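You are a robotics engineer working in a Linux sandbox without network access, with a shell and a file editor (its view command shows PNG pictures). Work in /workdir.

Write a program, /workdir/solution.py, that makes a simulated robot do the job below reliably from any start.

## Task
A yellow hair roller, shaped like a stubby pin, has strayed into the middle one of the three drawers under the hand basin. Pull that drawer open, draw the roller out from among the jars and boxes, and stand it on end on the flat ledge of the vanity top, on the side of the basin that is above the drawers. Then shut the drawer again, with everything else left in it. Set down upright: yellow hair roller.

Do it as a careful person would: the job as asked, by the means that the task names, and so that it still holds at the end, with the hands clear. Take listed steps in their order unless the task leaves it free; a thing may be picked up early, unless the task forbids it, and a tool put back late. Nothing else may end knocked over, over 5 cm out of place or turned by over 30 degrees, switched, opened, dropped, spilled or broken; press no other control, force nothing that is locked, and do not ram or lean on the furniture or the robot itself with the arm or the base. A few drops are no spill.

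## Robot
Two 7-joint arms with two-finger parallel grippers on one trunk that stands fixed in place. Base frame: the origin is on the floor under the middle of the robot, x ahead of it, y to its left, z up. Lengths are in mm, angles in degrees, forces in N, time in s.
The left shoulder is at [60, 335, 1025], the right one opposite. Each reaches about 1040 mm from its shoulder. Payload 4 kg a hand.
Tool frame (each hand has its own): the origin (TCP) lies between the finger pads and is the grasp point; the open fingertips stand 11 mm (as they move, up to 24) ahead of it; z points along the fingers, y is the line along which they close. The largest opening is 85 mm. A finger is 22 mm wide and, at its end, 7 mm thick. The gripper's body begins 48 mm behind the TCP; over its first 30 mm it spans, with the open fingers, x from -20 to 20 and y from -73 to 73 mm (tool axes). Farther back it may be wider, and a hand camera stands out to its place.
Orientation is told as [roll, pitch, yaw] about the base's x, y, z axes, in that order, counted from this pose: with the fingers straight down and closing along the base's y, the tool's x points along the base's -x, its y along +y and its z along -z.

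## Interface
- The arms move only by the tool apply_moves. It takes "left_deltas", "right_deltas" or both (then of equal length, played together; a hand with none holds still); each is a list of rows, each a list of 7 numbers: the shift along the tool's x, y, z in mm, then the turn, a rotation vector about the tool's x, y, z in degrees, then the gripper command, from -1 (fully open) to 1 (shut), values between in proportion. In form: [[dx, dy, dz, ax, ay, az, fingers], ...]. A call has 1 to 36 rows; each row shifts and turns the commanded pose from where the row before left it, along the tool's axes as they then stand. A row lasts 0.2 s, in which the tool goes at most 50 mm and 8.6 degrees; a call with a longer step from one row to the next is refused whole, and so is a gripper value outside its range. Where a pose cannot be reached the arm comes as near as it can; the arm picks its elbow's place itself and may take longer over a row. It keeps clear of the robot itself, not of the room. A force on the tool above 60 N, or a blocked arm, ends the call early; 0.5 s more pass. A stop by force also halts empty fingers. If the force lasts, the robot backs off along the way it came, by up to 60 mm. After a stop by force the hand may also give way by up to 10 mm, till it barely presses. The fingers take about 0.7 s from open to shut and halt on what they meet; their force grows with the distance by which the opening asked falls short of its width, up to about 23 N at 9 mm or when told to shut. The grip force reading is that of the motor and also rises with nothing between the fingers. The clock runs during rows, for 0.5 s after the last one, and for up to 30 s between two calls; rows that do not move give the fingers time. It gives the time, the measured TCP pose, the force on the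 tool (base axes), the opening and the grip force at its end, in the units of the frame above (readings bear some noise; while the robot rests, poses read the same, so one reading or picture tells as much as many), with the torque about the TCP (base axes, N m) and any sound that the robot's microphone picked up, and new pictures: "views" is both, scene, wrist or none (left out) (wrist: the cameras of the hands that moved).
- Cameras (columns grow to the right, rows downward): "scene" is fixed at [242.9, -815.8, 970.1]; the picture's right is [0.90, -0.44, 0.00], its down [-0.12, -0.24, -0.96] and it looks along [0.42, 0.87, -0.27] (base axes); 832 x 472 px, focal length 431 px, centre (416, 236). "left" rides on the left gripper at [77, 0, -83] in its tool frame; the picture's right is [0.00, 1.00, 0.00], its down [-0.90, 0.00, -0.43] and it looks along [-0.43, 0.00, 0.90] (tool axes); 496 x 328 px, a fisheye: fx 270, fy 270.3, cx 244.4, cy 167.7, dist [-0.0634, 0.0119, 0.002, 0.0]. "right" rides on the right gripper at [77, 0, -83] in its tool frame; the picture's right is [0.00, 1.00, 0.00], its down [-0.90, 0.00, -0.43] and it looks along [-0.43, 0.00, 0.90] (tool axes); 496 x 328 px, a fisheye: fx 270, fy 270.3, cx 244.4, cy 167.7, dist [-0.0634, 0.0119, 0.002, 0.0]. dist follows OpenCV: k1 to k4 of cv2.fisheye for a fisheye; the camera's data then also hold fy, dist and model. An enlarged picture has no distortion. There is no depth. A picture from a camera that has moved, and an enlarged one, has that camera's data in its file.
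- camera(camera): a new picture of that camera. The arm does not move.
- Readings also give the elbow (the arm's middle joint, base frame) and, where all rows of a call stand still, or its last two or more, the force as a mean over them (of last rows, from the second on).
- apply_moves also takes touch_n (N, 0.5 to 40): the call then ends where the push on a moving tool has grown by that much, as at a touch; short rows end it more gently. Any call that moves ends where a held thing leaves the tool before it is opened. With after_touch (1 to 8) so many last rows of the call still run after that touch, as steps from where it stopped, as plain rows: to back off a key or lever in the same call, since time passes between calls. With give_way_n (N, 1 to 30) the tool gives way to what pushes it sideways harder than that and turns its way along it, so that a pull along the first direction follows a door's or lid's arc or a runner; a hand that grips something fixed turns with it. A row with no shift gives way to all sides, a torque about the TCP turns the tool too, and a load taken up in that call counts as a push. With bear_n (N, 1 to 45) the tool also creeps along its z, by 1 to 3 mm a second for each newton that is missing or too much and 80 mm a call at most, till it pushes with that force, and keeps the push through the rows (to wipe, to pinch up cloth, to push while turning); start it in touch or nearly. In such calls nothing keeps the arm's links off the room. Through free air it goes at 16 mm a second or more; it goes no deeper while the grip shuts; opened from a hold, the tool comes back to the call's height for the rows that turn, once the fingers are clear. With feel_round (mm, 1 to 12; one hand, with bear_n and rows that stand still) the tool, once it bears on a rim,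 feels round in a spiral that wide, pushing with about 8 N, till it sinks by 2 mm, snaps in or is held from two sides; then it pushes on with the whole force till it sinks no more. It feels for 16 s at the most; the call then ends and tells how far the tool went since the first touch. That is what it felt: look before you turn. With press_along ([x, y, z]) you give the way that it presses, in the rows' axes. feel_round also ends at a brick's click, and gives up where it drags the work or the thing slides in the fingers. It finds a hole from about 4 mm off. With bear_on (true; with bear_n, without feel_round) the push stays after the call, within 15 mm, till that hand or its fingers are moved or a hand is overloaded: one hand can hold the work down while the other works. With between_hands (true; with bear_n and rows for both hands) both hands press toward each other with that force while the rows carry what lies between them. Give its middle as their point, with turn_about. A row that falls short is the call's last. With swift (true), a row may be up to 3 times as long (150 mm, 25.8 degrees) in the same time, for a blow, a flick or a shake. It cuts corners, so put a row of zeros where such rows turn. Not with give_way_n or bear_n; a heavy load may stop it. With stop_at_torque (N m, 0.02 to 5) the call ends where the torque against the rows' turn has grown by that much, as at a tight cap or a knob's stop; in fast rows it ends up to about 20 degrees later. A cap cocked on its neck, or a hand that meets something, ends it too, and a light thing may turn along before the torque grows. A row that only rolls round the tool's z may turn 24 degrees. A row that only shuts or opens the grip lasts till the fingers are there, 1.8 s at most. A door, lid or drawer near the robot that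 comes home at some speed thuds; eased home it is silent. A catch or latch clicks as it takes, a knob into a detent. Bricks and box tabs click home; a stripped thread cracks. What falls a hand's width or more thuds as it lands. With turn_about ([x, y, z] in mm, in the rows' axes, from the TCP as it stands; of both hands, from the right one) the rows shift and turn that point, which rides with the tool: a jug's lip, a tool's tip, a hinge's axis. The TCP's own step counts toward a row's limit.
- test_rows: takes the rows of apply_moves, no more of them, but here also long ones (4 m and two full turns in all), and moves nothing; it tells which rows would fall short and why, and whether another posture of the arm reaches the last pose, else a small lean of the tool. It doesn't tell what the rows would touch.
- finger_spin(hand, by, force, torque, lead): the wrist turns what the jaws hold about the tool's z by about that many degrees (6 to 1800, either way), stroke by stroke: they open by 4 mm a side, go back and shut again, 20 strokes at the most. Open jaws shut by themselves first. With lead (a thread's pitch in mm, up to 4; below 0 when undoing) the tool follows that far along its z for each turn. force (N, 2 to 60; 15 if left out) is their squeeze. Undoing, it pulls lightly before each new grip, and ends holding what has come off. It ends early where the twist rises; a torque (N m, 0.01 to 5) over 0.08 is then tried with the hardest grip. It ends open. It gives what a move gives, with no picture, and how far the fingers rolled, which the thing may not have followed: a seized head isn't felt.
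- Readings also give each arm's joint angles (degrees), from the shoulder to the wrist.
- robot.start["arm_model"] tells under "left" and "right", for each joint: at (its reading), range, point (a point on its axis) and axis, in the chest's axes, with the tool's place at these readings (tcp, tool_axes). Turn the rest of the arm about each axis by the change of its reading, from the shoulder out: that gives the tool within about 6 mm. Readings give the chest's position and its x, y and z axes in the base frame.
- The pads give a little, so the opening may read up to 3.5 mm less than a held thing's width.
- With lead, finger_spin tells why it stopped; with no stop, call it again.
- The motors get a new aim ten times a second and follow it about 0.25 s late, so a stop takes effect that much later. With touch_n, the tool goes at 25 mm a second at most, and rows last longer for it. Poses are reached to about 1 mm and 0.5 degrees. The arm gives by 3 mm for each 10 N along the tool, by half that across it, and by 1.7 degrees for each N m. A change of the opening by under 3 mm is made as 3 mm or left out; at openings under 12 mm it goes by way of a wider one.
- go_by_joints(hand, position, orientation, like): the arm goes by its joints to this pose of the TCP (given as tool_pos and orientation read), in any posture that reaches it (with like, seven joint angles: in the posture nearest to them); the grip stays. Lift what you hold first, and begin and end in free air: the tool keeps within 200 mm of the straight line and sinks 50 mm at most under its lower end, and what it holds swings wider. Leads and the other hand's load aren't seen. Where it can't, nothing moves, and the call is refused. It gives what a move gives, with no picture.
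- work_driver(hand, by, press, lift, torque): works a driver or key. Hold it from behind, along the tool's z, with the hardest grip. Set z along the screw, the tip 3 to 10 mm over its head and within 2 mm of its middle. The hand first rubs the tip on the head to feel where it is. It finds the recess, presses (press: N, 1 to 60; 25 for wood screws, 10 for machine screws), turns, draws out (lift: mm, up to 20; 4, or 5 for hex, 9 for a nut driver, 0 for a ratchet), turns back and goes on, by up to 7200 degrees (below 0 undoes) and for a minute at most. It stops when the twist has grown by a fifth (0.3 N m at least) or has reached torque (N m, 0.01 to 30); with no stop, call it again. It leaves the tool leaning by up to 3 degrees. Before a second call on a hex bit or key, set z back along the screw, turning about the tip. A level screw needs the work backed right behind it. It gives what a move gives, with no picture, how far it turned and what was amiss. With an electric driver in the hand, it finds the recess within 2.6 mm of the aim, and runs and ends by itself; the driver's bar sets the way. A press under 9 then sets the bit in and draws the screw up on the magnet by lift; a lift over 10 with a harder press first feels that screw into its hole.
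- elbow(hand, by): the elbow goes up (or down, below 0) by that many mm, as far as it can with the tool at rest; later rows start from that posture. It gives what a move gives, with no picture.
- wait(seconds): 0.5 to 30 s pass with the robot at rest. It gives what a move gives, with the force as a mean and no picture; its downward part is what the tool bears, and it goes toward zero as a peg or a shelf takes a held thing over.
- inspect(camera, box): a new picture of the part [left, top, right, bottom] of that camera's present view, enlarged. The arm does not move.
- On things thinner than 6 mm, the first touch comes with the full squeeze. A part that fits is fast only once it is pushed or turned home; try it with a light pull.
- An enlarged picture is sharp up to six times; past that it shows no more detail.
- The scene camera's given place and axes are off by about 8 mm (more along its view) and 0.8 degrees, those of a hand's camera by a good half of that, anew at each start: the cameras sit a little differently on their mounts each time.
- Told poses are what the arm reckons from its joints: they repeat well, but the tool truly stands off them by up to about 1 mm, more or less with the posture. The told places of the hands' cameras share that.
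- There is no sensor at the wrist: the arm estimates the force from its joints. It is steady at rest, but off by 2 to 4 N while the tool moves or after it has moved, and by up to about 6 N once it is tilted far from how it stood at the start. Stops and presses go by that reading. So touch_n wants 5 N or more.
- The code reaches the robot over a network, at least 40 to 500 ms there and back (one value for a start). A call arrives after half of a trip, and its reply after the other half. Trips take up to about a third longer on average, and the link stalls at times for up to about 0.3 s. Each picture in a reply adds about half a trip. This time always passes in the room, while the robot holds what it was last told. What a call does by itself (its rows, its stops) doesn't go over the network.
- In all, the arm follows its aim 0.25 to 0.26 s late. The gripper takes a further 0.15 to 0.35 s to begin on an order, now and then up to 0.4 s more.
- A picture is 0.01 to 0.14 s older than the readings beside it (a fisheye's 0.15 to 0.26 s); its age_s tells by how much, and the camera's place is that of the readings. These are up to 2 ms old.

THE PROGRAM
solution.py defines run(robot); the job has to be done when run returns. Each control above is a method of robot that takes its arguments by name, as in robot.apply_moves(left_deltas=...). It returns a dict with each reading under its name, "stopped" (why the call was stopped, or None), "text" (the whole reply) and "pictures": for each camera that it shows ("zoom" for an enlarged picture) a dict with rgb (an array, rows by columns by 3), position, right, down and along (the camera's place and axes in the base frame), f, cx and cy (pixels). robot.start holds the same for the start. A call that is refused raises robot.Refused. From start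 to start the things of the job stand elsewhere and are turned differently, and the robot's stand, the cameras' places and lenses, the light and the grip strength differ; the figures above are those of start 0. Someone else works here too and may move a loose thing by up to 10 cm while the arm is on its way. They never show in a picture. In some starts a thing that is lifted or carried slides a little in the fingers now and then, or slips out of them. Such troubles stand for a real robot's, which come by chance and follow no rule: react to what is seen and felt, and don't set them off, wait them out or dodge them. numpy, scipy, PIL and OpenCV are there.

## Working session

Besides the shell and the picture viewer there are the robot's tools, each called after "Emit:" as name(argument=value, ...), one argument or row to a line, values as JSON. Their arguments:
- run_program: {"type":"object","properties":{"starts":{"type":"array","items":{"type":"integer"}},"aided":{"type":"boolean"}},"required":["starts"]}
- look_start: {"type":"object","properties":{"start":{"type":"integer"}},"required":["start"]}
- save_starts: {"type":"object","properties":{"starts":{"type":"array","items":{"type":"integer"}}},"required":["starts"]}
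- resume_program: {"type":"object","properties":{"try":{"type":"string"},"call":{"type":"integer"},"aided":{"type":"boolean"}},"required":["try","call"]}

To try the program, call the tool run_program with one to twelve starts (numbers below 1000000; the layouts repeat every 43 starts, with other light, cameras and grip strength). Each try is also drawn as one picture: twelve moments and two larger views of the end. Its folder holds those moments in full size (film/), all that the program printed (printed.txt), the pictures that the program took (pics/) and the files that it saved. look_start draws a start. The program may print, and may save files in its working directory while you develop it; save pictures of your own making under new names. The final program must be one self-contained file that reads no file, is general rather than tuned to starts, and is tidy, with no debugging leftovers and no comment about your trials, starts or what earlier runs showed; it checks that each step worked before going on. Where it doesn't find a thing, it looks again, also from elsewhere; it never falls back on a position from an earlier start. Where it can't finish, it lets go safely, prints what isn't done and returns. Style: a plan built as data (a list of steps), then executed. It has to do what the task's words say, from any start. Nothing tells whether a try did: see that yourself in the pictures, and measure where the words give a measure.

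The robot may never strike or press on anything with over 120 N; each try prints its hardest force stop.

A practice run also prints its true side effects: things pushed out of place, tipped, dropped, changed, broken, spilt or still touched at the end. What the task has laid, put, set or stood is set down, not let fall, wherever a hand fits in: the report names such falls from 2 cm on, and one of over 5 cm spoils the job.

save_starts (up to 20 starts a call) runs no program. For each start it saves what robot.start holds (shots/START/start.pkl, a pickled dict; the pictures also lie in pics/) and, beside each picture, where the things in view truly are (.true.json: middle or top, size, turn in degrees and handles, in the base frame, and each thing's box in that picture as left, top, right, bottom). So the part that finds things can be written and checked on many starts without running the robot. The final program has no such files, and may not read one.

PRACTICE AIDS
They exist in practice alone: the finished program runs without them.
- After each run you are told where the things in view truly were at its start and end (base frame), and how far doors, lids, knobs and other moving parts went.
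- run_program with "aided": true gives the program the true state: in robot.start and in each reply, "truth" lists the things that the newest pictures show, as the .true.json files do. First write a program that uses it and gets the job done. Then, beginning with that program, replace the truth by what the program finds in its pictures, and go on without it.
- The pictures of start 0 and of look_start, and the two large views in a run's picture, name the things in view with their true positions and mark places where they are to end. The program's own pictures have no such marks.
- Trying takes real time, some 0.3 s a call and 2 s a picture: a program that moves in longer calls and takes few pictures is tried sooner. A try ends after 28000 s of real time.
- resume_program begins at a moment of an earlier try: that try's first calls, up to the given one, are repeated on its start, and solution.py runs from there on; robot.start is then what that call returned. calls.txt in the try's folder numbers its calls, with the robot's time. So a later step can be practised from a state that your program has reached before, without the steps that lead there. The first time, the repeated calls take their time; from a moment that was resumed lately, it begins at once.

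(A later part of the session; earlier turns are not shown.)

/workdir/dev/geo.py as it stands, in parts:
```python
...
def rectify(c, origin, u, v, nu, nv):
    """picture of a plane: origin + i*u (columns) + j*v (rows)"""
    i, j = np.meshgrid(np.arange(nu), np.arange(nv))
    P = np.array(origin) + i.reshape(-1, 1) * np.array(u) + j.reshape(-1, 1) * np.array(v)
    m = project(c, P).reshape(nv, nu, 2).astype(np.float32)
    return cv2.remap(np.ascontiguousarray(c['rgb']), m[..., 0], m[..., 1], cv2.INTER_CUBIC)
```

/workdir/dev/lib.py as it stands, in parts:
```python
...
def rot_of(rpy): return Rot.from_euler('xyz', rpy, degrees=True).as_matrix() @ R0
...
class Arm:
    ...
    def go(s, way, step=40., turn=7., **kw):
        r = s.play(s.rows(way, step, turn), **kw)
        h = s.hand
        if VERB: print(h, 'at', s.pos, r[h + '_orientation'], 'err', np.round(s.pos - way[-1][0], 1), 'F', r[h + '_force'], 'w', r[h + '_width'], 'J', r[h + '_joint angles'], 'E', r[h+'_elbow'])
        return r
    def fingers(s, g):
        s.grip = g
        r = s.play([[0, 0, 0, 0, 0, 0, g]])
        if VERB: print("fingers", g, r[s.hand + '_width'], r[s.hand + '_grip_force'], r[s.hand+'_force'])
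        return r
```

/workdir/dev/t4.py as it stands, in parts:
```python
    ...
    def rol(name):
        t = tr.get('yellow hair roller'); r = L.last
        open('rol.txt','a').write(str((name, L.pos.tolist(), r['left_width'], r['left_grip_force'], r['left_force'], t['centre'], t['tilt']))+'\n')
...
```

Emit:
run_program(
  starts=[2,3,4,5,6,7,8,9,10,11,12,13],
  aided=true,
)

```text
start 2: the program ran to its end; ended at 90 s after 47 calls; force stops 0; side effects: none; picture: runs/009_start2/film.png
truly, at the start (base frame, mm): vanity second drawer middle [813.0, 57.0, 344.0], slid to 0.0 (shut 0.0, open 288.0); vanity top top [881.0, -73.0, 780.0], turned -90.0 degrees
truly, at the end (base frame, mm): vanity second drawer middle [813.0, 57.0, 344.0], slid to 0.0 (shut 0.0, open 288.0); yellow hair roller middle [752.0, -69.0, 808.0], turned -143.0 degrees; vanity top top [881.0, -73.0, 780.0], turned -90.0 degrees; vanity top drawer middle [802.0, 57.0, 541.0], slid to 0.0 (shut 0.0, open 288.0); vanity door middle [682.0, 409.0, 372.0], turned to 0.0 degrees (shut 0.0, open 92.0); vanity lowest drawer middle [813.0, 57.0, 135.0], slid to 0.0 (shut 0.0, open 288.0)
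truly, parts that move: vanity second drawer slides from 0 (shut) to 288 (open) mm: 0 at the start, 0 to 280.6 on the way, 0 at the end; vanity top drawer slides from 0 (shut) to 288 (open) mm: 0 at the start, 0 to 0 on the way, 0 at the end; vanity door turns from 0 (shut) to 92 (open) degrees: 0 at the start, 0 to 0 on the way, 0 at the end; vanity lowest drawer slides from 0 (shut) to 288 (open) mm: 0 at the start, 0 to 0 on the way, 0 at the end; basin mixer lever turns from 0 (shut) to 26 (open) degrees: -0 at the start, -0 to -0 on the way, -0 at the end

start 3: the program ran to its end; ended at 89 s after 47 calls; force stops 0; side effects: none; picture: runs/009_start3/film.png
truly, at the start (base frame, mm): vanity second drawer middle [813.0, 7.0, 344.0], slid to 0.0 (shut 0.0, open 288.0); vanity top top [881.0, -123.0, 780.0], turned -90.0 degrees
truly, at the end (base frame, mm): vanity second drawer middle [813.0, 7.0, 344.0], slid to 0.0 (shut 0.0, open 288.0); yellow hair roller middle [757.0, -120.0, 808.0], turned -97.0 degrees; vanity top top [881.0, -123.0, 780.0], turned -90.0 degrees; vanity top drawer middle [802.0, 7.0, 541.0], slid to 0.0 (shut 0.0, open 288.0); vanity door middle [682.0, 359.0, 372.0], turned to 0.0 degrees (shut 0.0, open 92.0); vanity lowest drawer middle [813.0, 7.0, 135.0], slid to 0.0 (shut 0.0, open 288.0)
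truly, parts that move: vanity second drawer slides from 0 (shut) to 288 (open) mm: 0 at the start, 0 to 288 on the way, 0 at the end; vanity top drawer slides from 0 (shut) to 288 (open) mm: 0 at the start, 0 to 0 on the way, 0 at the end; vanity door turns from 0 (shut) to 92 (open) degrees: 0 at the start, 0 to 0 on the way, 0 at the end; vanity lowest drawer slides from 0 (shut) to 288 (open) mm: 0 at the start, 0 to 0 on the way, 0 at the end; basin mixer lever turns from 0 (shut) to 26 (open) degrees: -0 at the start, -0 to -0 on the way, -0 at the end

start 4: the program ran to its end; ended at 103 s after 47 calls; force stops 0; side effects: none; picture: runs/009_start4/film.png
truly, at the start (base frame, mm): vanity second drawer middle [813.0, 107.0, 344.0], slid to 0.0 (shut 0.0, open 288.0); vanity top top [881.0, -23.0, 780.0], turned -90.0 degrees
truly, at the end (base frame, mm): vanity second drawer middle [813.0, 107.0, 344.0], slid to 0.0 (shut 0.0, open 288.0); yellow hair roller middle [755.0, -20.0, 808.0], turned 82.0 degrees; vanity top top [881.0, -23.0, 780.0], turned -90.0 degrees; vanity top drawer middle [802.0, 107.0, 541.0], slid to 0.0 (shut 0.0, open 288.0); dental floss middle [852.0, 117.0, 507.0], turned -90.0 degrees; vanity door middle [682.0, 459.0, 372.0], turned to 0.0 degrees (shut 0.0, open 92.0); vanity lowest drawer middle [813.0, 107.0, 135.0], slid to 0.0 (shut 0.0, open 288.0)
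truly, parts that move: vanity second drawer slides from 0 (shut) to 288 (open) mm: 0 at the start, 0 to 281.7 on the way, 0 at the end; vanity top drawer slides from 0 (shut) to 288 (open) mm: 0 at the start, 0 to 0 on the way, 0 at the end; vanity door turns from 0 (shut) to 92 (open) degrees: 0 at the start, 0 to 0 on the way, 0 at the end; vanity lowest drawer slides from 0 (shut) to 288 (open) mm: 0 at the start, 0 to 0 on the way, 0 at the end; basin mixer lever turns from 0 (shut) to 26 (open) degrees: -0 at the start, -0 to -0 on the way, -0 at the end

start 5: the program ran to its end; ended at 59 s after 34 calls; force stops 0; side effects: yellow hair roller tipped; picture: runs/009_start5/film.png
truly, at the start (base frame, mm): vanity second drawer middle [913.0, 57.0, 344.0], slid to 0.0 (shut 0.0, open 288.0); vanity top top [981.0, -73.0, 780.0], turned -90.0 degrees
truly, at the end (base frame, mm): vanity second drawer middle [635.0, 57.0, 344.0], slid to 278.4 (shut 0.0, open 288.0); yellow hair roller middle [645.0, -10.0, 303.0], turned -69.0 degrees; vanity top top [981.0, -73.0, 780.0], turned -90.0 degrees; vanity top drawer middle [902.0, 57.0, 541.0], slid to 0.0 (shut 0.0, open 288.0); brown hair clip middle [922.0, -11.0, 517.0], turned -92.0 degrees; dental floss middle [952.0, 67.0, 507.0], turned -90.0 degrees
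truly, parts that move: vanity second drawer slides from 0 (shut) to 288 (open) mm: 0 at the start, 0 to 278.4 on the way, 278.4 at the end; vanity top drawer slides from 0 (shut) to 288 (open) mm: 0 at the start, 0 to 0 on the way, 0 at the end; vanity door turns from 0 (shut) to 92 (open) degrees: 0 at the start, 0 to 0 on the way, 0 at the end; vanity lowest drawer slides from 0 (shut) to 288 (open) mm: 0 at the start, 0 to 0 on the way, 0 at the end
l870 heard: thud
l870 stopped in row 4 (left hand): the held thing left the tool; the commanded pose is now the measured one [607.2, -9.5, 780.2] 0.0
ABORT

start 6: the program ran to its end; ended at 87 s after 47 calls; force stops 0; side effects: none; picture: runs/009_start6/film.png
truly, at the start (base frame, mm): vanity second drawer middle [863.0, 107.0, 344.0], slid to 0.0 (shut 0.0, open 288.0); vanity top top [931.0, -23.0, 780.0], turned -90.0 degrees
truly, at the end (base frame, mm): vanity second drawer middle [863.0, 107.0, 344.0], slid to 0.4 (shut 0.0, open 288.0); yellow hair roller middle [804.0, -19.0, 808.0], turned 127.0 degrees; vanity top top [931.0, -23.0, 780.0], turned -90.0 degrees; vanity top drawer middle [852.0, 107.0, 541.0], slid to 0.0 (shut 0.0, open 288.0); rose soap middle [914.0, 207.0, 510.0], turned -89.0 degrees; vanity door middle [732.0, 459.0, 372.0], turned to 0.0 degrees (shut 0.0, open 92.0); vanity lowest drawer middle [863.0, 107.0, 135.0], slid to 0.0 (shut 0.0, open 288.0)
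truly, parts that move: vanity second drawer slides from 0 (shut) to 288 (open) mm: 0 at the start, 0 to 283 on the way, 0.4 at the end; vanity top drawer slides from 0 (shut) to 288 (open) mm: 0 at the start, 0 to 0 on the way, 0 at the end; vanity door turns from 0 (shut) to 92 (open) degrees: 0 at the start, 0 to 0 on the way, 0 at the end; vanity lowest drawer slides from 0 (shut) to 288 (open) mm: 0 at the start, 0 to 0 on the way, 0 at the end; basin mixer lever turns from 0 (shut) to 26 (open) degrees: -0 at the start, -0 to -0 on the way, -0 at the end
home heard: thud

start 7: the program ran to its end; ended at 84 s after 47 calls; force stops 0; side effects: none; picture: runs/009_start7/film.png
truly, at the start (base frame, mm): vanity second drawer middle [863.0, 57.0, 344.0], slid to 0.0 (shut 0.0, open 288.0); vanity top top [931.0, -73.0, 780.0], turned -90.0 degrees
truly, at the end (base frame, mm): vanity second drawer middle [863.0, 57.0, 344.0], slid to 0.0 (shut 0.0, open 288.0); yellow hair roller middle [801.0, -68.0, 808.0], turned -7.0 degrees; vanity top top [931.0, -73.0, 780.0], turned -90.0 degrees; vanity top drawer middle [852.0, 57.0, 541.0], slid to 0.0 (shut 0.0, open 288.0); vanity door middle [732.0, 409.0, 372.0], turned to 0.0 degrees (shut 0.0, open 92.0); vanity lowest drawer middle [863.0, 57.0, 135.0], slid to 0.0 (shut 0.0, open 288.0)
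truly, parts that move: vanity second drawer slides from 0 (shut) to 288 (open) mm: 0 at the start, 0 to 282.1 on the way, 0 at the end; vanity top drawer slides from 0 (shut) to 288 (open) mm: 0 at the start, 0 to 0 on the way, 0 at the end; vanity door turns from 0 (shut) to 92 (open) degrees: 0 at the start, 0 to 0 on the way, 0 at the end; vanity lowest drawer slides from 0 (shut) to 288 (open) mm: 0 at the start, 0 to 0 on the way, 0 at the end; basin mixer lever turns from 0 (shut) to 26 (open) degrees: -0 at the start, -0 to -0 on the way, -0 at the end

start 8: the program ran to its end; ended at 87 s after 47 calls; force stops 0; side effects: none; picture: runs/009_start8/film.png
truly, at the start (base frame, mm): vanity second drawer middle [863.0, 7.0, 344.0], slid to 0.0 (shut 0.0, open 288.0); vanity top top [931.0, -123.0, 780.0], turned -90.0 degrees
truly, at the end (base frame, mm): vanity second drawer middle [863.0, 7.0, 344.0], slid to 0.4 (shut 0.0, open 288.0); yellow hair roller middle [804.0, -117.0, 808.0], turned -46.0 degrees; vanity top top [931.0, -123.0, 780.0], turned -90.0 degrees; vanity top drawer middle [852.0, 7.0, 541.0], slid to 0.0 (shut 0.0, open 288.0); cotton buds middle [944.0, 5.0, 310.0], turned -88.0 degrees; vanity door middle [732.0, 359.0, 372.0], turned to 0.0 degrees (shut 0.0, open 92.0); vanity lowest drawer middle [863.0, 7.0, 135.0], slid to 0.0 (shut 0.0, open 288.0)
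truly, parts that move: vanity second drawer slides from 0 (shut) to 288 (open) mm: 0 at the start, 0 to 280.8 on the way, 0.4 at the end; vanity top drawer slides from 0 (shut) to 288 (open) mm: 0 at the start, 0 to 0 on the way, 0 at the end; vanity door turns from 0 (shut) to 92 (open) degrees: 0 at the start, 0 to 0 on the way, 0 at the end; vanity lowest drawer slides from 0 (shut) to 288 (open) mm: 0 at the start, 0 to 0 on the way, 0 at the end; basin mixer lever turns from 0 (shut) to 26 (open) degrees: -0 at the start, -0 to -0 on the way, -0 at the end
home heard: thud

start 9: the program ran to its end; ended at 84 s after 47 calls; force stops 0; side effects: none; picture: runs/009_start9/film.png
truly, at the start (base frame, mm): vanity second drawer middle [813.0, 7.0, 344.0], slid to 0.0 (shut 0.0, open 288.0); vanity top top [881.0, -123.0, 780.0], turned -90.0 degrees
truly, at the end (base frame, mm): vanity second drawer middle [813.0, 7.0, 344.0], slid to 0.0 (shut 0.0, open 288.0); yellow hair roller middle [754.0, -118.0, 808.0], turned 64.0 degrees; vanity top top [881.0, -123.0, 780.0], turned -90.0 degrees; vanity top drawer middle [802.0, 7.0, 541.0], slid to 0.0 (shut 0.0, open 288.0); vanity door middle [682.0, 359.0, 372.0], turned to 0.0 degrees (shut 0.0, open 92.0); vanity lowest drawer middle [813.0, 7.0, 135.0], slid to 0.0 (shut 0.0, open 288.0)
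truly, parts that move: vanity second drawer slides from 0 (shut) to 288 (open) mm: 0 at the start, 0 to 279 on the way, 0 at the end; vanity top drawer slides from 0 (shut) to 288 (open) mm: 0 at the start, 0 to 0 on the way, 0 at the end; vanity door turns from 0 (shut) to 92 (open) degrees: 0 at the start, 0 to 0 on the way, 0 at the end; vanity lowest drawer slides from 0 (shut) to 288 (open) mm: 0 at the start, 0 to 0 on the way, 0 at the end; basin mixer lever turns from 0 (shut) to 26 (open) degrees: -0 at the start, -0 to -0 on the way, -0 at the end

start 10: the program ran to its end; ended at 83 s after 47 calls; force stops 0; side effects: none; picture: runs/009_start10/film.png
truly, at the start (base frame, mm): vanity second drawer middle [813.0, 57.0, 344.0], slid to 0.0 (shut 0.0, open 288.0); vanity top top [881.0, -73.0, 780.0], turned -90.0 degrees
truly, at the end (base frame, mm): vanity second drawer middle [813.0, 57.0, 344.0], slid to 0.0 (shut 0.0, open 288.0); yellow hair roller middle [754.0, -70.0, 808.0], turned 81.0 degrees; vanity top top [881.0, -73.0, 780.0], turned -90.0 degrees; vanity top drawer middle [802.0, 57.0, 541.0], slid to 0.0 (shut 0.0, open 288.0); cotton buds middle [884.0, 42.0, 310.0], turned -88.0 degrees; vanity door middle [682.0, 409.0, 372.0], turned to 0.0 degrees (shut 0.0, open 92.0); vanity lowest drawer middle [813.0, 57.0, 135.0], slid to 0.0 (shut 0.0, open 288.0)
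truly, parts that move: vanity second drawer slides from 0 (shut) to 288 (open) mm: 0 at the start, 0 to 278.3 on the way, 0 at the end; vanity top drawer slides from 0 (shut) to 288 (open) mm: 0 at the start, 0 to 0 on the way, 0 at the end; vanity door turns from 0 (shut) to 92 (open) degrees: 0 at the start, 0 to 0 on the way, 0 at the end; vanity lowest drawer slides from 0 (shut) to 288 (open) mm: 0 at the start, 0 to 0 on the way, 0 at the end; basin mixer lever turns from 0 (shut) to 26 (open) degrees: -0 at the start, -0 to -0 on the way, -0 at the end

start 11: the program ran to its end; ended at 52 s after 34 calls; force stops 0; side effects: yellow hair roller tipped; picture: runs/009_start11/film.png
truly, at the start (base frame, mm): vanity second drawer middle [863.0, 107.0, 344.0], slid to 0.0 (shut 0.0, open 288.0); vanity top top [931.0, -23.0, 780.0], turned -90.0 degrees
truly, at the end (base frame, mm): vanity second drawer middle [584.0, 107.0, 344.0], slid to 279.2 (shut 0.0, open 288.0); yellow hair roller middle [555.0, 35.0, 320.0], turned 55.0 degrees; vanity top top [931.0, -23.0, 780.0], turned -90.0 degrees; vanity top drawer middle [852.0, 107.0, 541.0], slid to 0.0 (shut 0.0, open 288.0); brown hair clip jaw middle [903.0, 39.0, 509.0], turned to -0.0 degrees (shut 0.0, open 40.0)
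truly, parts that move: vanity second drawer slides from 0 (shut) to 288 (open) mm: 0 at the start, 0 to 279.2 on the way, 279.2 at the end; vanity top drawer slides from 0 (shut) to 288 (open) mm: 0 at the start, 0 to 0 on the way, 0 at the end; vanity door turns from 0 (shut) to 92 (open) degrees: 0 at the start, 0 to 0 on the way, 0 at the end; vanity lowest drawer slides from 0 (shut) to 288 (open) mm: 0 at the start, 0 to 0 on the way, 0 at the end; brown hair clip jaw turns from 0 (shut) to 40 (open) degrees: -0 at the start, -0 to -0 on the way, -0 at the end
l870 heard: thud
l870 stopped in row 4 (left hand): the held thing left the tool; the commanded pose is now the measured one [546.7, 15.9, 773.2] 0.0
ABORT

start 12: the program ran to its end; ended at 94 s after 47 calls; force stops 0; side effects: none; picture: runs/009_start12/film.png
truly, at the start (base frame, mm): vanity second drawer middle [863.0, 107.0, 344.0], slid to 0.0 (shut 0.0, open 288.0); vanity top top [931.0, -23.0, 780.0], turned -90.0 degrees
truly, at the end (base frame, mm): vanity second drawer middle [863.0, 107.0, 344.0], slid to -0.0 (shut 0.0, open 288.0); yellow hair roller middle [807.0, -20.0, 808.0], turned 70.0 degrees; vanity top top [931.0, -23.0, 780.0], turned -90.0 degrees; vanity top drawer middle [852.0, 107.0, 541.0], slid to 0.0 (shut 0.0, open 288.0); vanity door middle [732.0, 459.0, 372.0], turned to 0.0 degrees (shut 0.0, open 92.0); vanity lowest drawer middle [863.0, 107.0, 135.0], slid to 0.0 (shut 0.0, open 288.0)
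truly, parts that move: vanity second drawer slides from 0 (shut) to 288 (open) mm: 0 at the start, 0 to 288 on the way, -0 at the end; vanity top drawer slides from 0 (shut) to 288 (open) mm: 0 at the start, 0 to 0 on the way, 0 at the end; vanity door turns from 0 (shut) to 92 (open) degrees: 0 at the start, 0 to 0 on the way, 0 at the end; vanity lowest drawer slides from 0 (shut) to 288 (open) mm: 0 at the start, 0 to 0 on the way, 0 at the end; basin mixer lever turns from 0 (shut) to 26 (open) degrees: -0 at the start, -0 to -0 on the way, -0 at the end

start 13: the program ran to its end; ended at 64 s after 33 calls; force stops 0; side effects: yellow hair roller tipped; picture: runs/009_start13/film.png
truly, at the start (base frame, mm): vanity second drawer middle [813.0, 57.0, 344.0], slid to 0.0 (shut 0.0, open 288.0); vanity top top [881.0, -73.0, 780.0], turned -90.0 degrees
truly, at the end (base frame, mm): vanity second drawer middle [534.0, 57.0, 344.0], slid to 279.2 (shut 0.0, open 288.0); yellow hair roller middle [450.0, -57.0, 303.0], turned -90.0 degrees; vanity top top [881.0, -73.0, 780.0], turned -90.0 degrees; vanity top drawer middle [802.0, 57.0, 541.0], slid to 0.0 (shut 0.0, open 288.0); lid middle [465.0, 159.0, 354.0], turned -54.0 degrees; cotton buds middle [533.0, 56.0, 310.0], turned -87.0 degrees; cotton buds middle [460.0, 58.0, 310.0], turned -90.0 degrees; lid middle [549.0, 161.0, 354.0], turned -53.0 degrees; cotton buds middle [605.0, 55.0, 310.0], turned -88.0 degrees; sticking plasters middle [711.0, -40.0, 340.0], turned -90.0 degrees; sticking plasters middle [711.0, 60.0, 340.0], turned -90.0 degrees; cold cream middle [465.0, 159.0, 324.0], turned -54.0 degrees; cold cream middle [549.0, 161.0, 324.0], turned -53.0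 degrees; sticking plasters middle [711.0, 160.0, 340.0], turned -90.0 degrees
truly, parts that move: vanity second drawer slides from 0 (shut) to 288 (open) mm: 0 at the start, 0 to 279.2 on the way, 279.2 at the end; vanity top drawer slides from 0 (shut) to 288 (open) mm: 0 at the start, 0 to 0 on the way, 0 at the end; vanity door turns from 0 (shut) to 92 (open) degrees: 0 at the start, 0 to 0 on the way, 0 at the end; vanity lowest drawer slides from 0 (shut) to 288 (open) mm: 0 at the start, 0 to 0 on the way, 0 at the end
l700 heard: thud
l700 stopped in row 9 (left hand): the held thing left the tool; the commanded pose is now the measured one [495.2, -42.8, 676.7] 0.0
ABORT
```

```bash
cd /workdir; python3 - <<'EOF'
import pickle,numpy as np,cv2,ast
from PIL import Image
for s in range(2,14):
    L=[ast.literal_eval(l) for l in open(f'runs/009_start{s}/rol.txt')]
    print(s, 'c0',L[0][5],L[3][5], 'grip',L[5][3], ' | '.join(f"{n}:{[round(a-b) for a,b in zip(c,p)]},{t},{w}" for n,p,w,g,F,c,t in L[5:-1]).replace(' ',''))
rows=[]
for s in (5,11,13):
    d=dict(pickle.load(open(f'runs/009_start{s}/log.pkl','rb')))
    print(s,[(n,d[n]['clock']) for n in ('down','l360','l480','l700','l870') if n in d], [t for t in d['a2']['truth'] if 'roller' in t['name']])
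    rows.append(np.hstack([d[n]['pictures']['left']['rgb'] for n in ('l480','l700','a2')]))
Image.fromarray(np.vstack(rows)).resize((1240,820)).save('/tmp/m.png')
EOF
```

```text
2 c0 [504.0, -57.0, 318.0] [504.0, -57.0, 318.0] grip 25.7 grip:[-1,-12,-7],0,26.0|360:[-1,-11,-8],0,26.0|480:[-1,-11,-7],0,26.0|700:[-1,-11,-8],0,26.0|870:[-1,-11,-8],0,26.0|above:[7,-7,-8],0,25.5|set:[8,-7,-7],0,26.0
3 c0 [470.0, -94.0, 318.0] [465.0, -94.0, 318.0] grip 39.7 grip:[0,-15,-15],0,26.0|360:[0,-15,-16],2,26.0|480:[-1,-15,-16],1,26.0|700:[0,-15,-19],0,25.6|870:[0,-15,-19],0,25.6|above:[12,-7,-19],0,25.6|set:[13,-7,-18],0,25.6
4 c0 [488.0, 30.0, 318.0] [488.0, 30.0, 318.0] grip 34.0 grip:[0,-11,-7],0,27.5|360:[0,-11,-7],0,27.3|480:[0,-11,-7],0,27.3|700:[0,-12,-8],0,27.3|870:[0,-12,-7],0,27.3|above:[11,-6,-9],1,25.9|set:[10,-6,-10],1,25.9
5 c0 [607.0, -21.0, 318.0] [607.0, -21.0, 318.0] grip 33.8 grip:[0,-10,-7],0,27.4|360:[0,-10,-7],0,27.4|480:[-1,-10,-7],0,27.4
6 c0 [548.0, -30.0, 318.0] [548.0, -30.0, 318.0] grip 24.2 grip:[-1,-12,-7],0,26.0|360:[-1,-11,-8],0,26.0|480:[-1,-12,-8],1,26.0|700:[0,-11,-18],1,25.6|870:[0,-12,-22],1,25.6|above:[9,-6,-22],1,25.6|set:[9,-6,-23],1,25.6
7 c0 [535.0, -67.0, 318.0] [535.0, -67.0, 318.0] grip 30.1 grip:[0,-10,-8],0,26.1|360:[0,-10,-8],0,26.1|480:[0,-11,-9],1,26.1|700:[0,-10,-8],0,26.1|870:[0,-11,-9],0,26.1|above:[10,-5,-8],0,26.1|set:[10,-6,-8],0,26.1
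8 c0 [556.0, -101.0, 318.0] [556.0, -101.0, 318.0] grip 44.8 grip:[0,-11,-8],0,27.6|360:[0,-11,-7],0,27.6|480:[0,-11,-7],0,27.6|700:[0,-12,-7],0,27.6|870:[0,-12,-7],0,26.9|above:[10,-6,-7],1,26.9|set:[11,-6,-7],0,26.9
9 c0 [512.0, -100.0, 318.0] [512.0, -100.0, 318.0] grip 25.1 grip:[-1,-11,-6],0,28.0|360:[0,-11,-7],0,28.0|480:[0,-11,-7],0,28.0|700:[0,-11,-7],0,28.0|870:[0,-11,-7],0,28.0|above:[9,-6,-8],0,28.0|set:[10,-5,-7],0,28.0
10 c0 [490.0, -55.0, 318.0] [490.0, -55.0, 318.0] grip 42.4 grip:[0,-11,-7],0,27.3|360:[-1,-12,-8],0,27.3|480:[0,-12,-8],0,27.3|700:[-1,-14,-8],0,26.1|870:[0,-13,-7],1,26.1|above:[11,-8,-8],0,26.1|set:[11,-7,-8],0,26.1
11 c0 [546.0, 4.0, 318.0] [546.0, 4.0, 318.0] grip 19.2 grip:[0,-12,-7],0,28.1|360:[0,-12,-8],0,28.1|480:[-1,-12,-8],0,28.1
12 c0 [521.0, -2.0, 318.0] [515.0, -2.0, 318.0] grip 33.8 grip:[0,-16,-12],1,27.5|360:[0,-16,-12],3,27.5|480:[0,-16,-12],1,27.5|700:[-1,-15,-12],1,27.5|870:[0,-15,-12],1,27.5|above:[13,-8,-13],1,27.5|set:[12,-8,-12],1,27.5
13 c0 [494.0, -53.0, 318.0] [494.0, -53.0, 318.0] grip 22.2 grip:[0,-11,-7],0,27.6|360:[0,-11,-8],1,27.6
5 [('down', 45.0), ('l360', 48.4), ('l480', 50.5), ('l700', 53.4), ('l870', 55.0)] [{'name': 'yellow hair roller', 'centre': [645.0, -10.0, 303.0], 'size': [28.0, 28.0, 57.0], 'yaw': -69.0, 'tilt': 90, 'foot_top_z': [285.0, 321.0]}]
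11 [('down', 40.2), ('l360', 43.0), ('l480', 44.7), ('l700', 47.4), ('l870', 48.8)] [{'name': 'yellow hair roller', 'centre': [555.0, 35.0, 320.0], 'size': [28.0, 28.0, 57.0], 'yaw': 55.0, 'tilt': 42, 'foot_top_z': [286.0, 353.0]}]
13 [('down', 49.1), ('l360', 53.7), ('l480', 55.9), ('l700', 58.6)] [{'name': 'yellow hair roller', 'centre': [450.0, -57.0, 303.0], 'size': [28.0, 28.0, 57.0], 'yaw': -90.0, 'tilt': 90, 'foot_top_z': [285.0, 321.0]}]
```

View /tmp/m.png

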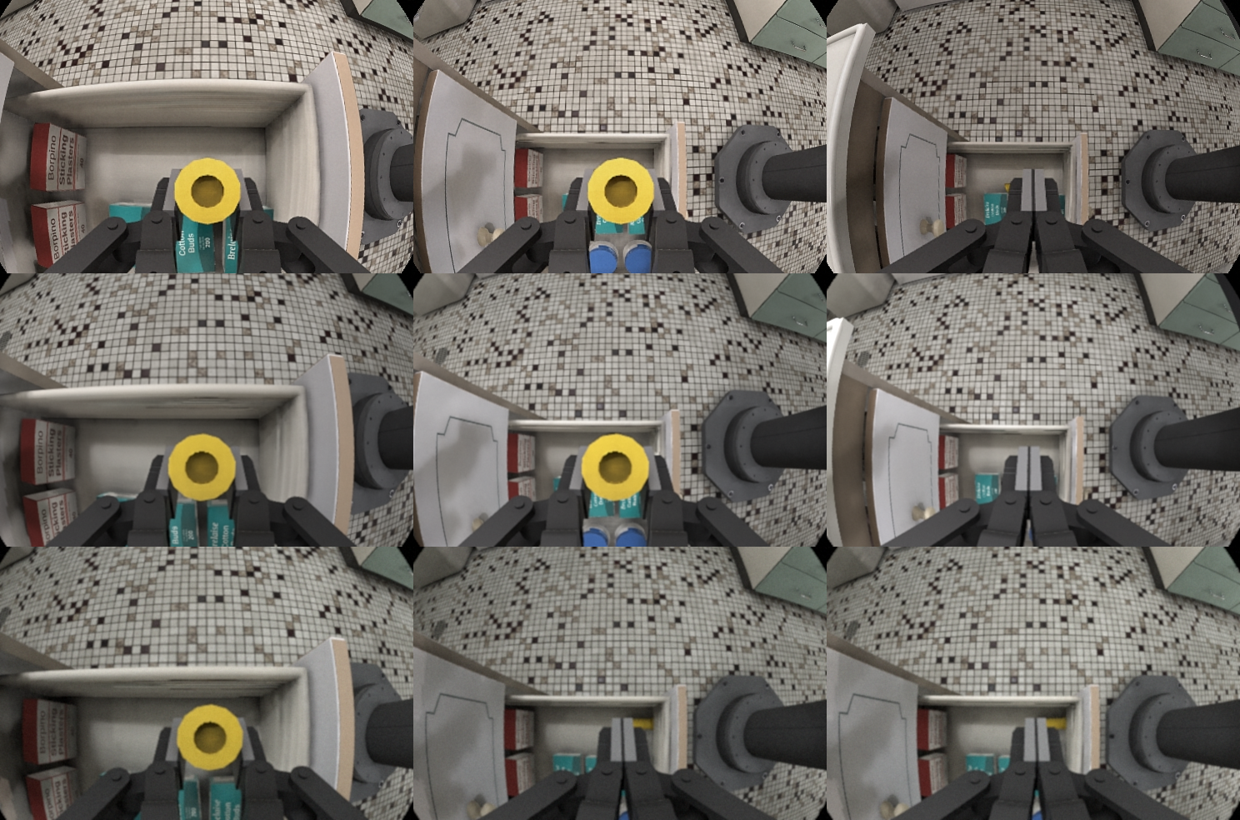

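```bash
cd /workdir; python3 - <<'EOF'
import pickle,numpy as np
for s in (2,3,4,6,7,8,9,10,12):
    d=dict(pickle.load(open(f'runs/009_start{s}/log.pkl','rb')))
    k=np.array([t for t in d['start']['truth'] if 'second' in t['name']][0]['handles'][0])
    now=lambda n:[t['now'] for t in d[n].get('truth',[]) if 'second' in t['name']]
    print(s,'touch',(d['touch']['left_tool_pos']-k).round(1),'pull',(d['pull']['left_tool_pos']-k).round(1),d['pull']['left_force'],now('over'),'push',(d['push']['left_tool_pos']-k).round(1)[0],d['push']['left_force'][0],'home',(d['home']['left_tool_pos']-k).round(1)[0],d['home']['left_force'][0],round(d['home']['clock']-d['push']['clock'],1),str(d['home']['stopped'])[10:18],now('home'),now('end'))
EOF
cat > dev/t5.py <<'EOF'
def G(yaw, tilt): return rot_of([0, tilt, yaw])
def run(robot):
    L = Arm(robot, 'left'); Rr = Arm(robot, 'right')
    k = np.array([648., 107, 371])
    Rr.go([((400, -420, 1030), None)]); L.last = Rr.last
    L.last = robot.go_by_joints(hand='left', position=[420, 60, 760], orientation=[0, -25, 0], like=[15, 45, -25, 120, 130, 25, 40])
    R = rot_of([0, -35, 0]); z = R[:, 2]
    L.go([(k - 250 * z, R), (k - 70 * z, R)]); L.fingers(-0.3); L.go([(k + [-1, 0, 0], R)], step=20); L.fingers(1)
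    L.go([(k + [-275, 0, 0], R)], step=15)
    r = L.go([(k + [-305, 0, 0], R)], step=3, touch_n=10); print('end', L.pos - k, r['left_force'])
    k2 = k - [288, 0, 0]
    L.fingers(-0.3); p = L.pos
    L.go([(p - 30 * z + [0, 0, 30], rot_of([0, -25, 0])), (p + [-10, 0, 170], rot_of([0, -20, 0]))])
    L.grip = 1
    L.go([((k2[0] + 150, k[1] - 30, 620), rot_of([0, 0, 0]))])
    print(robot.test_rows(left_deltas=L.rows([(L.pos, G(90, 35)), (L.pos + [0, 0, -200], None), (L.pos + [300, 0, -300], None)], step=1000, turn=100))['text'])
    r = robot.test_rows(left_deltas=L.rows([(L.pos, G(90, 35)), (L.pos + [0, 0, -200], None)], step=1000, turn=100)); print(r)
    print(robot.test_rows(left_deltas=L.rows([(L.pos, G(-90, 0)), (L.pos, G(-170, 0))], step=1000, turn=100))['text'])
    def touch(name, p, d, R):
        L.go([(p, R)]); r = L.go([(np.array(p) + d, R)], step=2, touch_n=5); print(name, (L.pos - k2 * [1, 1, 0]).round(1), bool(r['stopped'])); L.go([(p, R)])
    x, y = k2[0], k2[1]
    L.go([((x + 190, y - 60, 520), G(90, 0))])
    touch('sidetop', (x + 190, y - 157, 480), [0, 0, -50], G(90, 0))
    touch('fronttop', (x + 29, y - 60, 500), [0, 0, -50], G(90, 0))
    L.go([((x + 150, y - 110, 500), G(90, 0))])
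    touch('side', (x + 150, y - 120, 435), [0, -40, 0], G(90, 0))
    touch('front', (x + 85, y - 110, 440), [-50, 0, 0], G(90, 0))
    L.go([((x + 150, y - 100, 500), G(90, 35))]); L.fingers(-0.17)
    touch('floor', (x + 200, y - 100, 335), [0, 0, -40], G(90, 35))
    touch('side35', (x + 200, y - 115, 330), [0, -40, 0], G(90, 35))
    L.go([((x + 200, y - 115, 385), G(90, 35))])
    touch('front35', (x + 140, y - 115, 365), [-60, 0, 0], G(90, 35))
    L.go([((x + 150, y - 100, 600), G(90, 35)), ((x + 150, y - 100, 900), G(90, 35))]); L.fingers(-1)
    log = []
    for p, R in (((k[0] + 20, y - 100, 1000), G(150, 25)), ((k[0] + 60, y + 100, 1000), G(170, 25)), ((k[0] + 100, y + 200, 950), G(180, 35))):
        log.append(L.go([(p, R)], views='both'))
    pickle.dump(log, open('log.pkl', 'wb'))
EOF
cat dev/lib.py dev/t5.py > solution.py
```

```text
2 touch [ 7.2  0.5 -0.6] pull [-281.7    2.4    0.3] [2.7, 2.1, 2.9] [280.6] push -30.7 -7.2 home -1.1 -2.5 5.3  row 23  [0.0] [0.0]
3 touch [ 6.7  0.1 -0.4] pull [-280.6   -0.6    0.8] [7.4, 4.1, 3.4] [279.9] push -27.7 -4.2 home 4.6 -11.2 5.5  [-0.0] [0.0]
4 touch [ 6.4 -0.2 -0.5] pull [-2.822e+02  1.000e-01  7.000e-01] [7.1, 0.1, -2.5] [281.7] push -28.3 -7.0 home 0.7 -0.5 5.9  row 25  [-0.0] [0.0]
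6 touch [ 8.4  0.  -0.5] pull [-281.1   -1.1    0.4] [4.1, 0.9, 6.4] [283.0] push -27.1 -6.2 home 1.4 3.0 3.5  row 14  [0.4] [0.4]
7 touch [ 6.2  0.3 -1. ] pull [-2.795e+02 -2.000e-01  1.200e+00] [5.6, 1.0, 4.3] [277.9] push -27.4 -6.2 home 2.3 -5.1 5.0  row 22  [-0.0] [0.0]
8 touch [ 6.8  0.7 -1.2] pull [-2.813e+02 -1.000e-01  1.300e+00] [6.2, 2.0, 1.2] [280.8] push -28.7 -3.5 home -0.5 7.3 3.3  row 13  [0.7] [0.4]
9 touch [ 6.8  0.1 -0.2] pull [-2.802e+02 -1.000e-01  8.000e-01] [5.1, 5.0, 5.2] [279.0] push -27.1 -8.5 home -1.0 -1.3 4.9  row 21  [-0.0] [0.0]
10 touch [ 7.   0.1 -1.1] pull [-279.6    0.4    1.1] [4.0, -1.8, 2.3] [278.3] push -28.0 -5.0 home -1.8 -0.5 4.8  row 21  [0.0] [0.0]
12 touch [ 7.3 -1.1 -1.1] pull [-280.2   -0.5    0.3] [8.3, 5.6, 1.5] [278.8] push -26.8 -4.9 home 5.5 -0.1 6.0  row 24  [0.0] [-0.0]
```

Emit:
run_program(
  starts=[4],
  aided=true,
)

```text
start 4: the program ran to its end; ended at 101 s after 45 calls; force stops 0; side effects: none; picture: runs/010_start4/film.png
truly, at the start (base frame, mm): vanity second drawer middle [813.0, 107.0, 344.0], slid to 0.0 (shut 0.0, open 288.0); vanity top top [881.0, -23.0, 780.0], turned -90.0 degrees
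truly, at the end (base frame, mm): vanity second drawer middle [525.0, 107.0, 344.0], slid to 288.0 (shut 0.0, open 288.0); yellow hair roller middle [482.0, 30.0, 318.0], turned 37.0 degrees; vanity top top [881.0, -23.0, 780.0], turned -90.0 degrees; basin mixer lever middle [1042.0, 277.0, 863.0], turned to -0.0 degrees (shut 0.0, open 26.0)
truly, parts that move: vanity second drawer slides from 0 (shut) to 288 (open) mm: 0 at the start, 0 to 288 on the way, 288 at the end; vanity top drawer slides from 0 (shut) to 288 (open) mm: 0 at the start, 0 to 0 on the way, 0 at the end; vanity lowest drawer slides from 0 (shut) to 288 (open) mm: 0 at the start, 0 to 0 on the way, 0 at the end; vanity door turns from 0 (shut) to 92 (open) degrees: 0 at the start, 0 to 0 on the way, 0 at the end; basin mixer lever turns from 0 (shut) to 26 (open) degrees: -0 at the start, -0 to -0 on the way, -0 at the end
end [-2.892e+02 -1.000e-01  3.000e-01] [1.5, 1.1, -0.2]
left hand would fall short: row 3 (row 3: joint 2, 4 at its end (1 is at the shoulder); short by 147.0 mm and 0.0 degrees; no clear posture reaches the last pose from here)
{'stopped': None, 'text': 'every row is in reach', 'every row is in reach': '', 'truth': [{'name': 'vanity second drawer', 'centre': [525.0, 107.0, 344.0], 'handles': [[360.0, 107.0, 371.0]], 'moves': 'slides', 'axis': [-1.0, 0.0, 0.0], 'now': 288.0, 'shut_open': [0.0, 288.0]}, {'name': 'vanity top', 'top': [881.0, -23.0, 780.0], 'size': [124.0, 380.0], 'yaw': -90.0}, {'name': 'vanity top drawer', 'centre': [802.0, 107.0, 541.0], 'handles': [[648.0, 107.0, 580.0]], 'moves': 'slides', 'axis': [-1.0, 0.0, 0.0], 'now': 0.0, 'shut_open': [0.0, 288.0]}], 'pictures': {}}
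left hand would fall short: row 1, 2 (row 1: joint 7 at its end (1 is at the shoulder); short by 1.0 mm and 10.0 degrees; another posture of the arm reaches the last pose)
sidetop [ 190.2 -155.9  455.7] True
fronttop [ 29.8 -61.4 496. ] True
side [ 150.1 -140.9  435.5] True
front [  77.7 -109.7  441.6] True
floor [200.8 -99.5 313.4] True
side35 [ 200.3 -131.   330. ] True
front35 [ 117.  -114.9  366.2] True
```

```bash
cd /workdir; python3 - <<'EOF'
import sys; sys.path.insert(0,'dev')
from geo import *; from lib import *
from PIL import Image
log=pickle.load(open('runs/010_start4/log.pkl','rb'))
k=np.array([648,107,371])
def grid(im,o,s,step=100):
    for t in range(-500,700,step):
        x=int((t-o[1])/s); y=int((t-o[0])/s)
        if 0<=x<im.shape[1]: cv2.line(im,(x,0),(x,im.shape[0]),(255,0,0),1); cv2.putText(im,str(t),(x+1,10),0,0.35,(0,0,255))
        if 0<=y<im.shape[0]: cv2.line(im,(0,y),(im.shape[1],y),(255,0,0),1); cv2.putText(im,str(t),(0,y+12),0,0.35,(0,0,255))
    return im
out=[]
for r in log[:3]:
    c=r['pictures']['left']; s=1.4
    out.append(grid(rectify(c,[k[0]-50,k[1]-280,780],[0,s,0],[s,0,0],640,400),(-50,-280),s))
c=pickle.load(open('shots/4/start.pkl','rb'))['pictures']['left']
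out.append(grid(rectify(c,[k[0]-50,k[1]-280,780],[0,s,0],[s,0,0],640,400),(-50,-280),s))
Image.fromarray(np.vstack([np.hstack(out[:2]),np.hstack(out[2:])])).save('/tmp/m.png')
for r in log: print(r['pictures']['left']['position']-k*[1,1,0])
print([t for t in log[2]['truth'] if 'lever' in t['name']])
EOF
```

```text
[  50.2 -118.7 1107.7]
[  93.5   94.7 1107.9]
[ 114.9  199.7 1061.6]
[{'name': 'basin mixer lever', 'centre': [1042.0, 277.0, 863.0], 'handles': [[976.0, 277.0, 888.0]], 'moves': 'turns', 'axis': [0.0, 1.0, 0.0], 'pivot': [1071.0, 277.0, 846.0], 'now': -0.0, 'shut_open': [0.0, 26.0]}]
```

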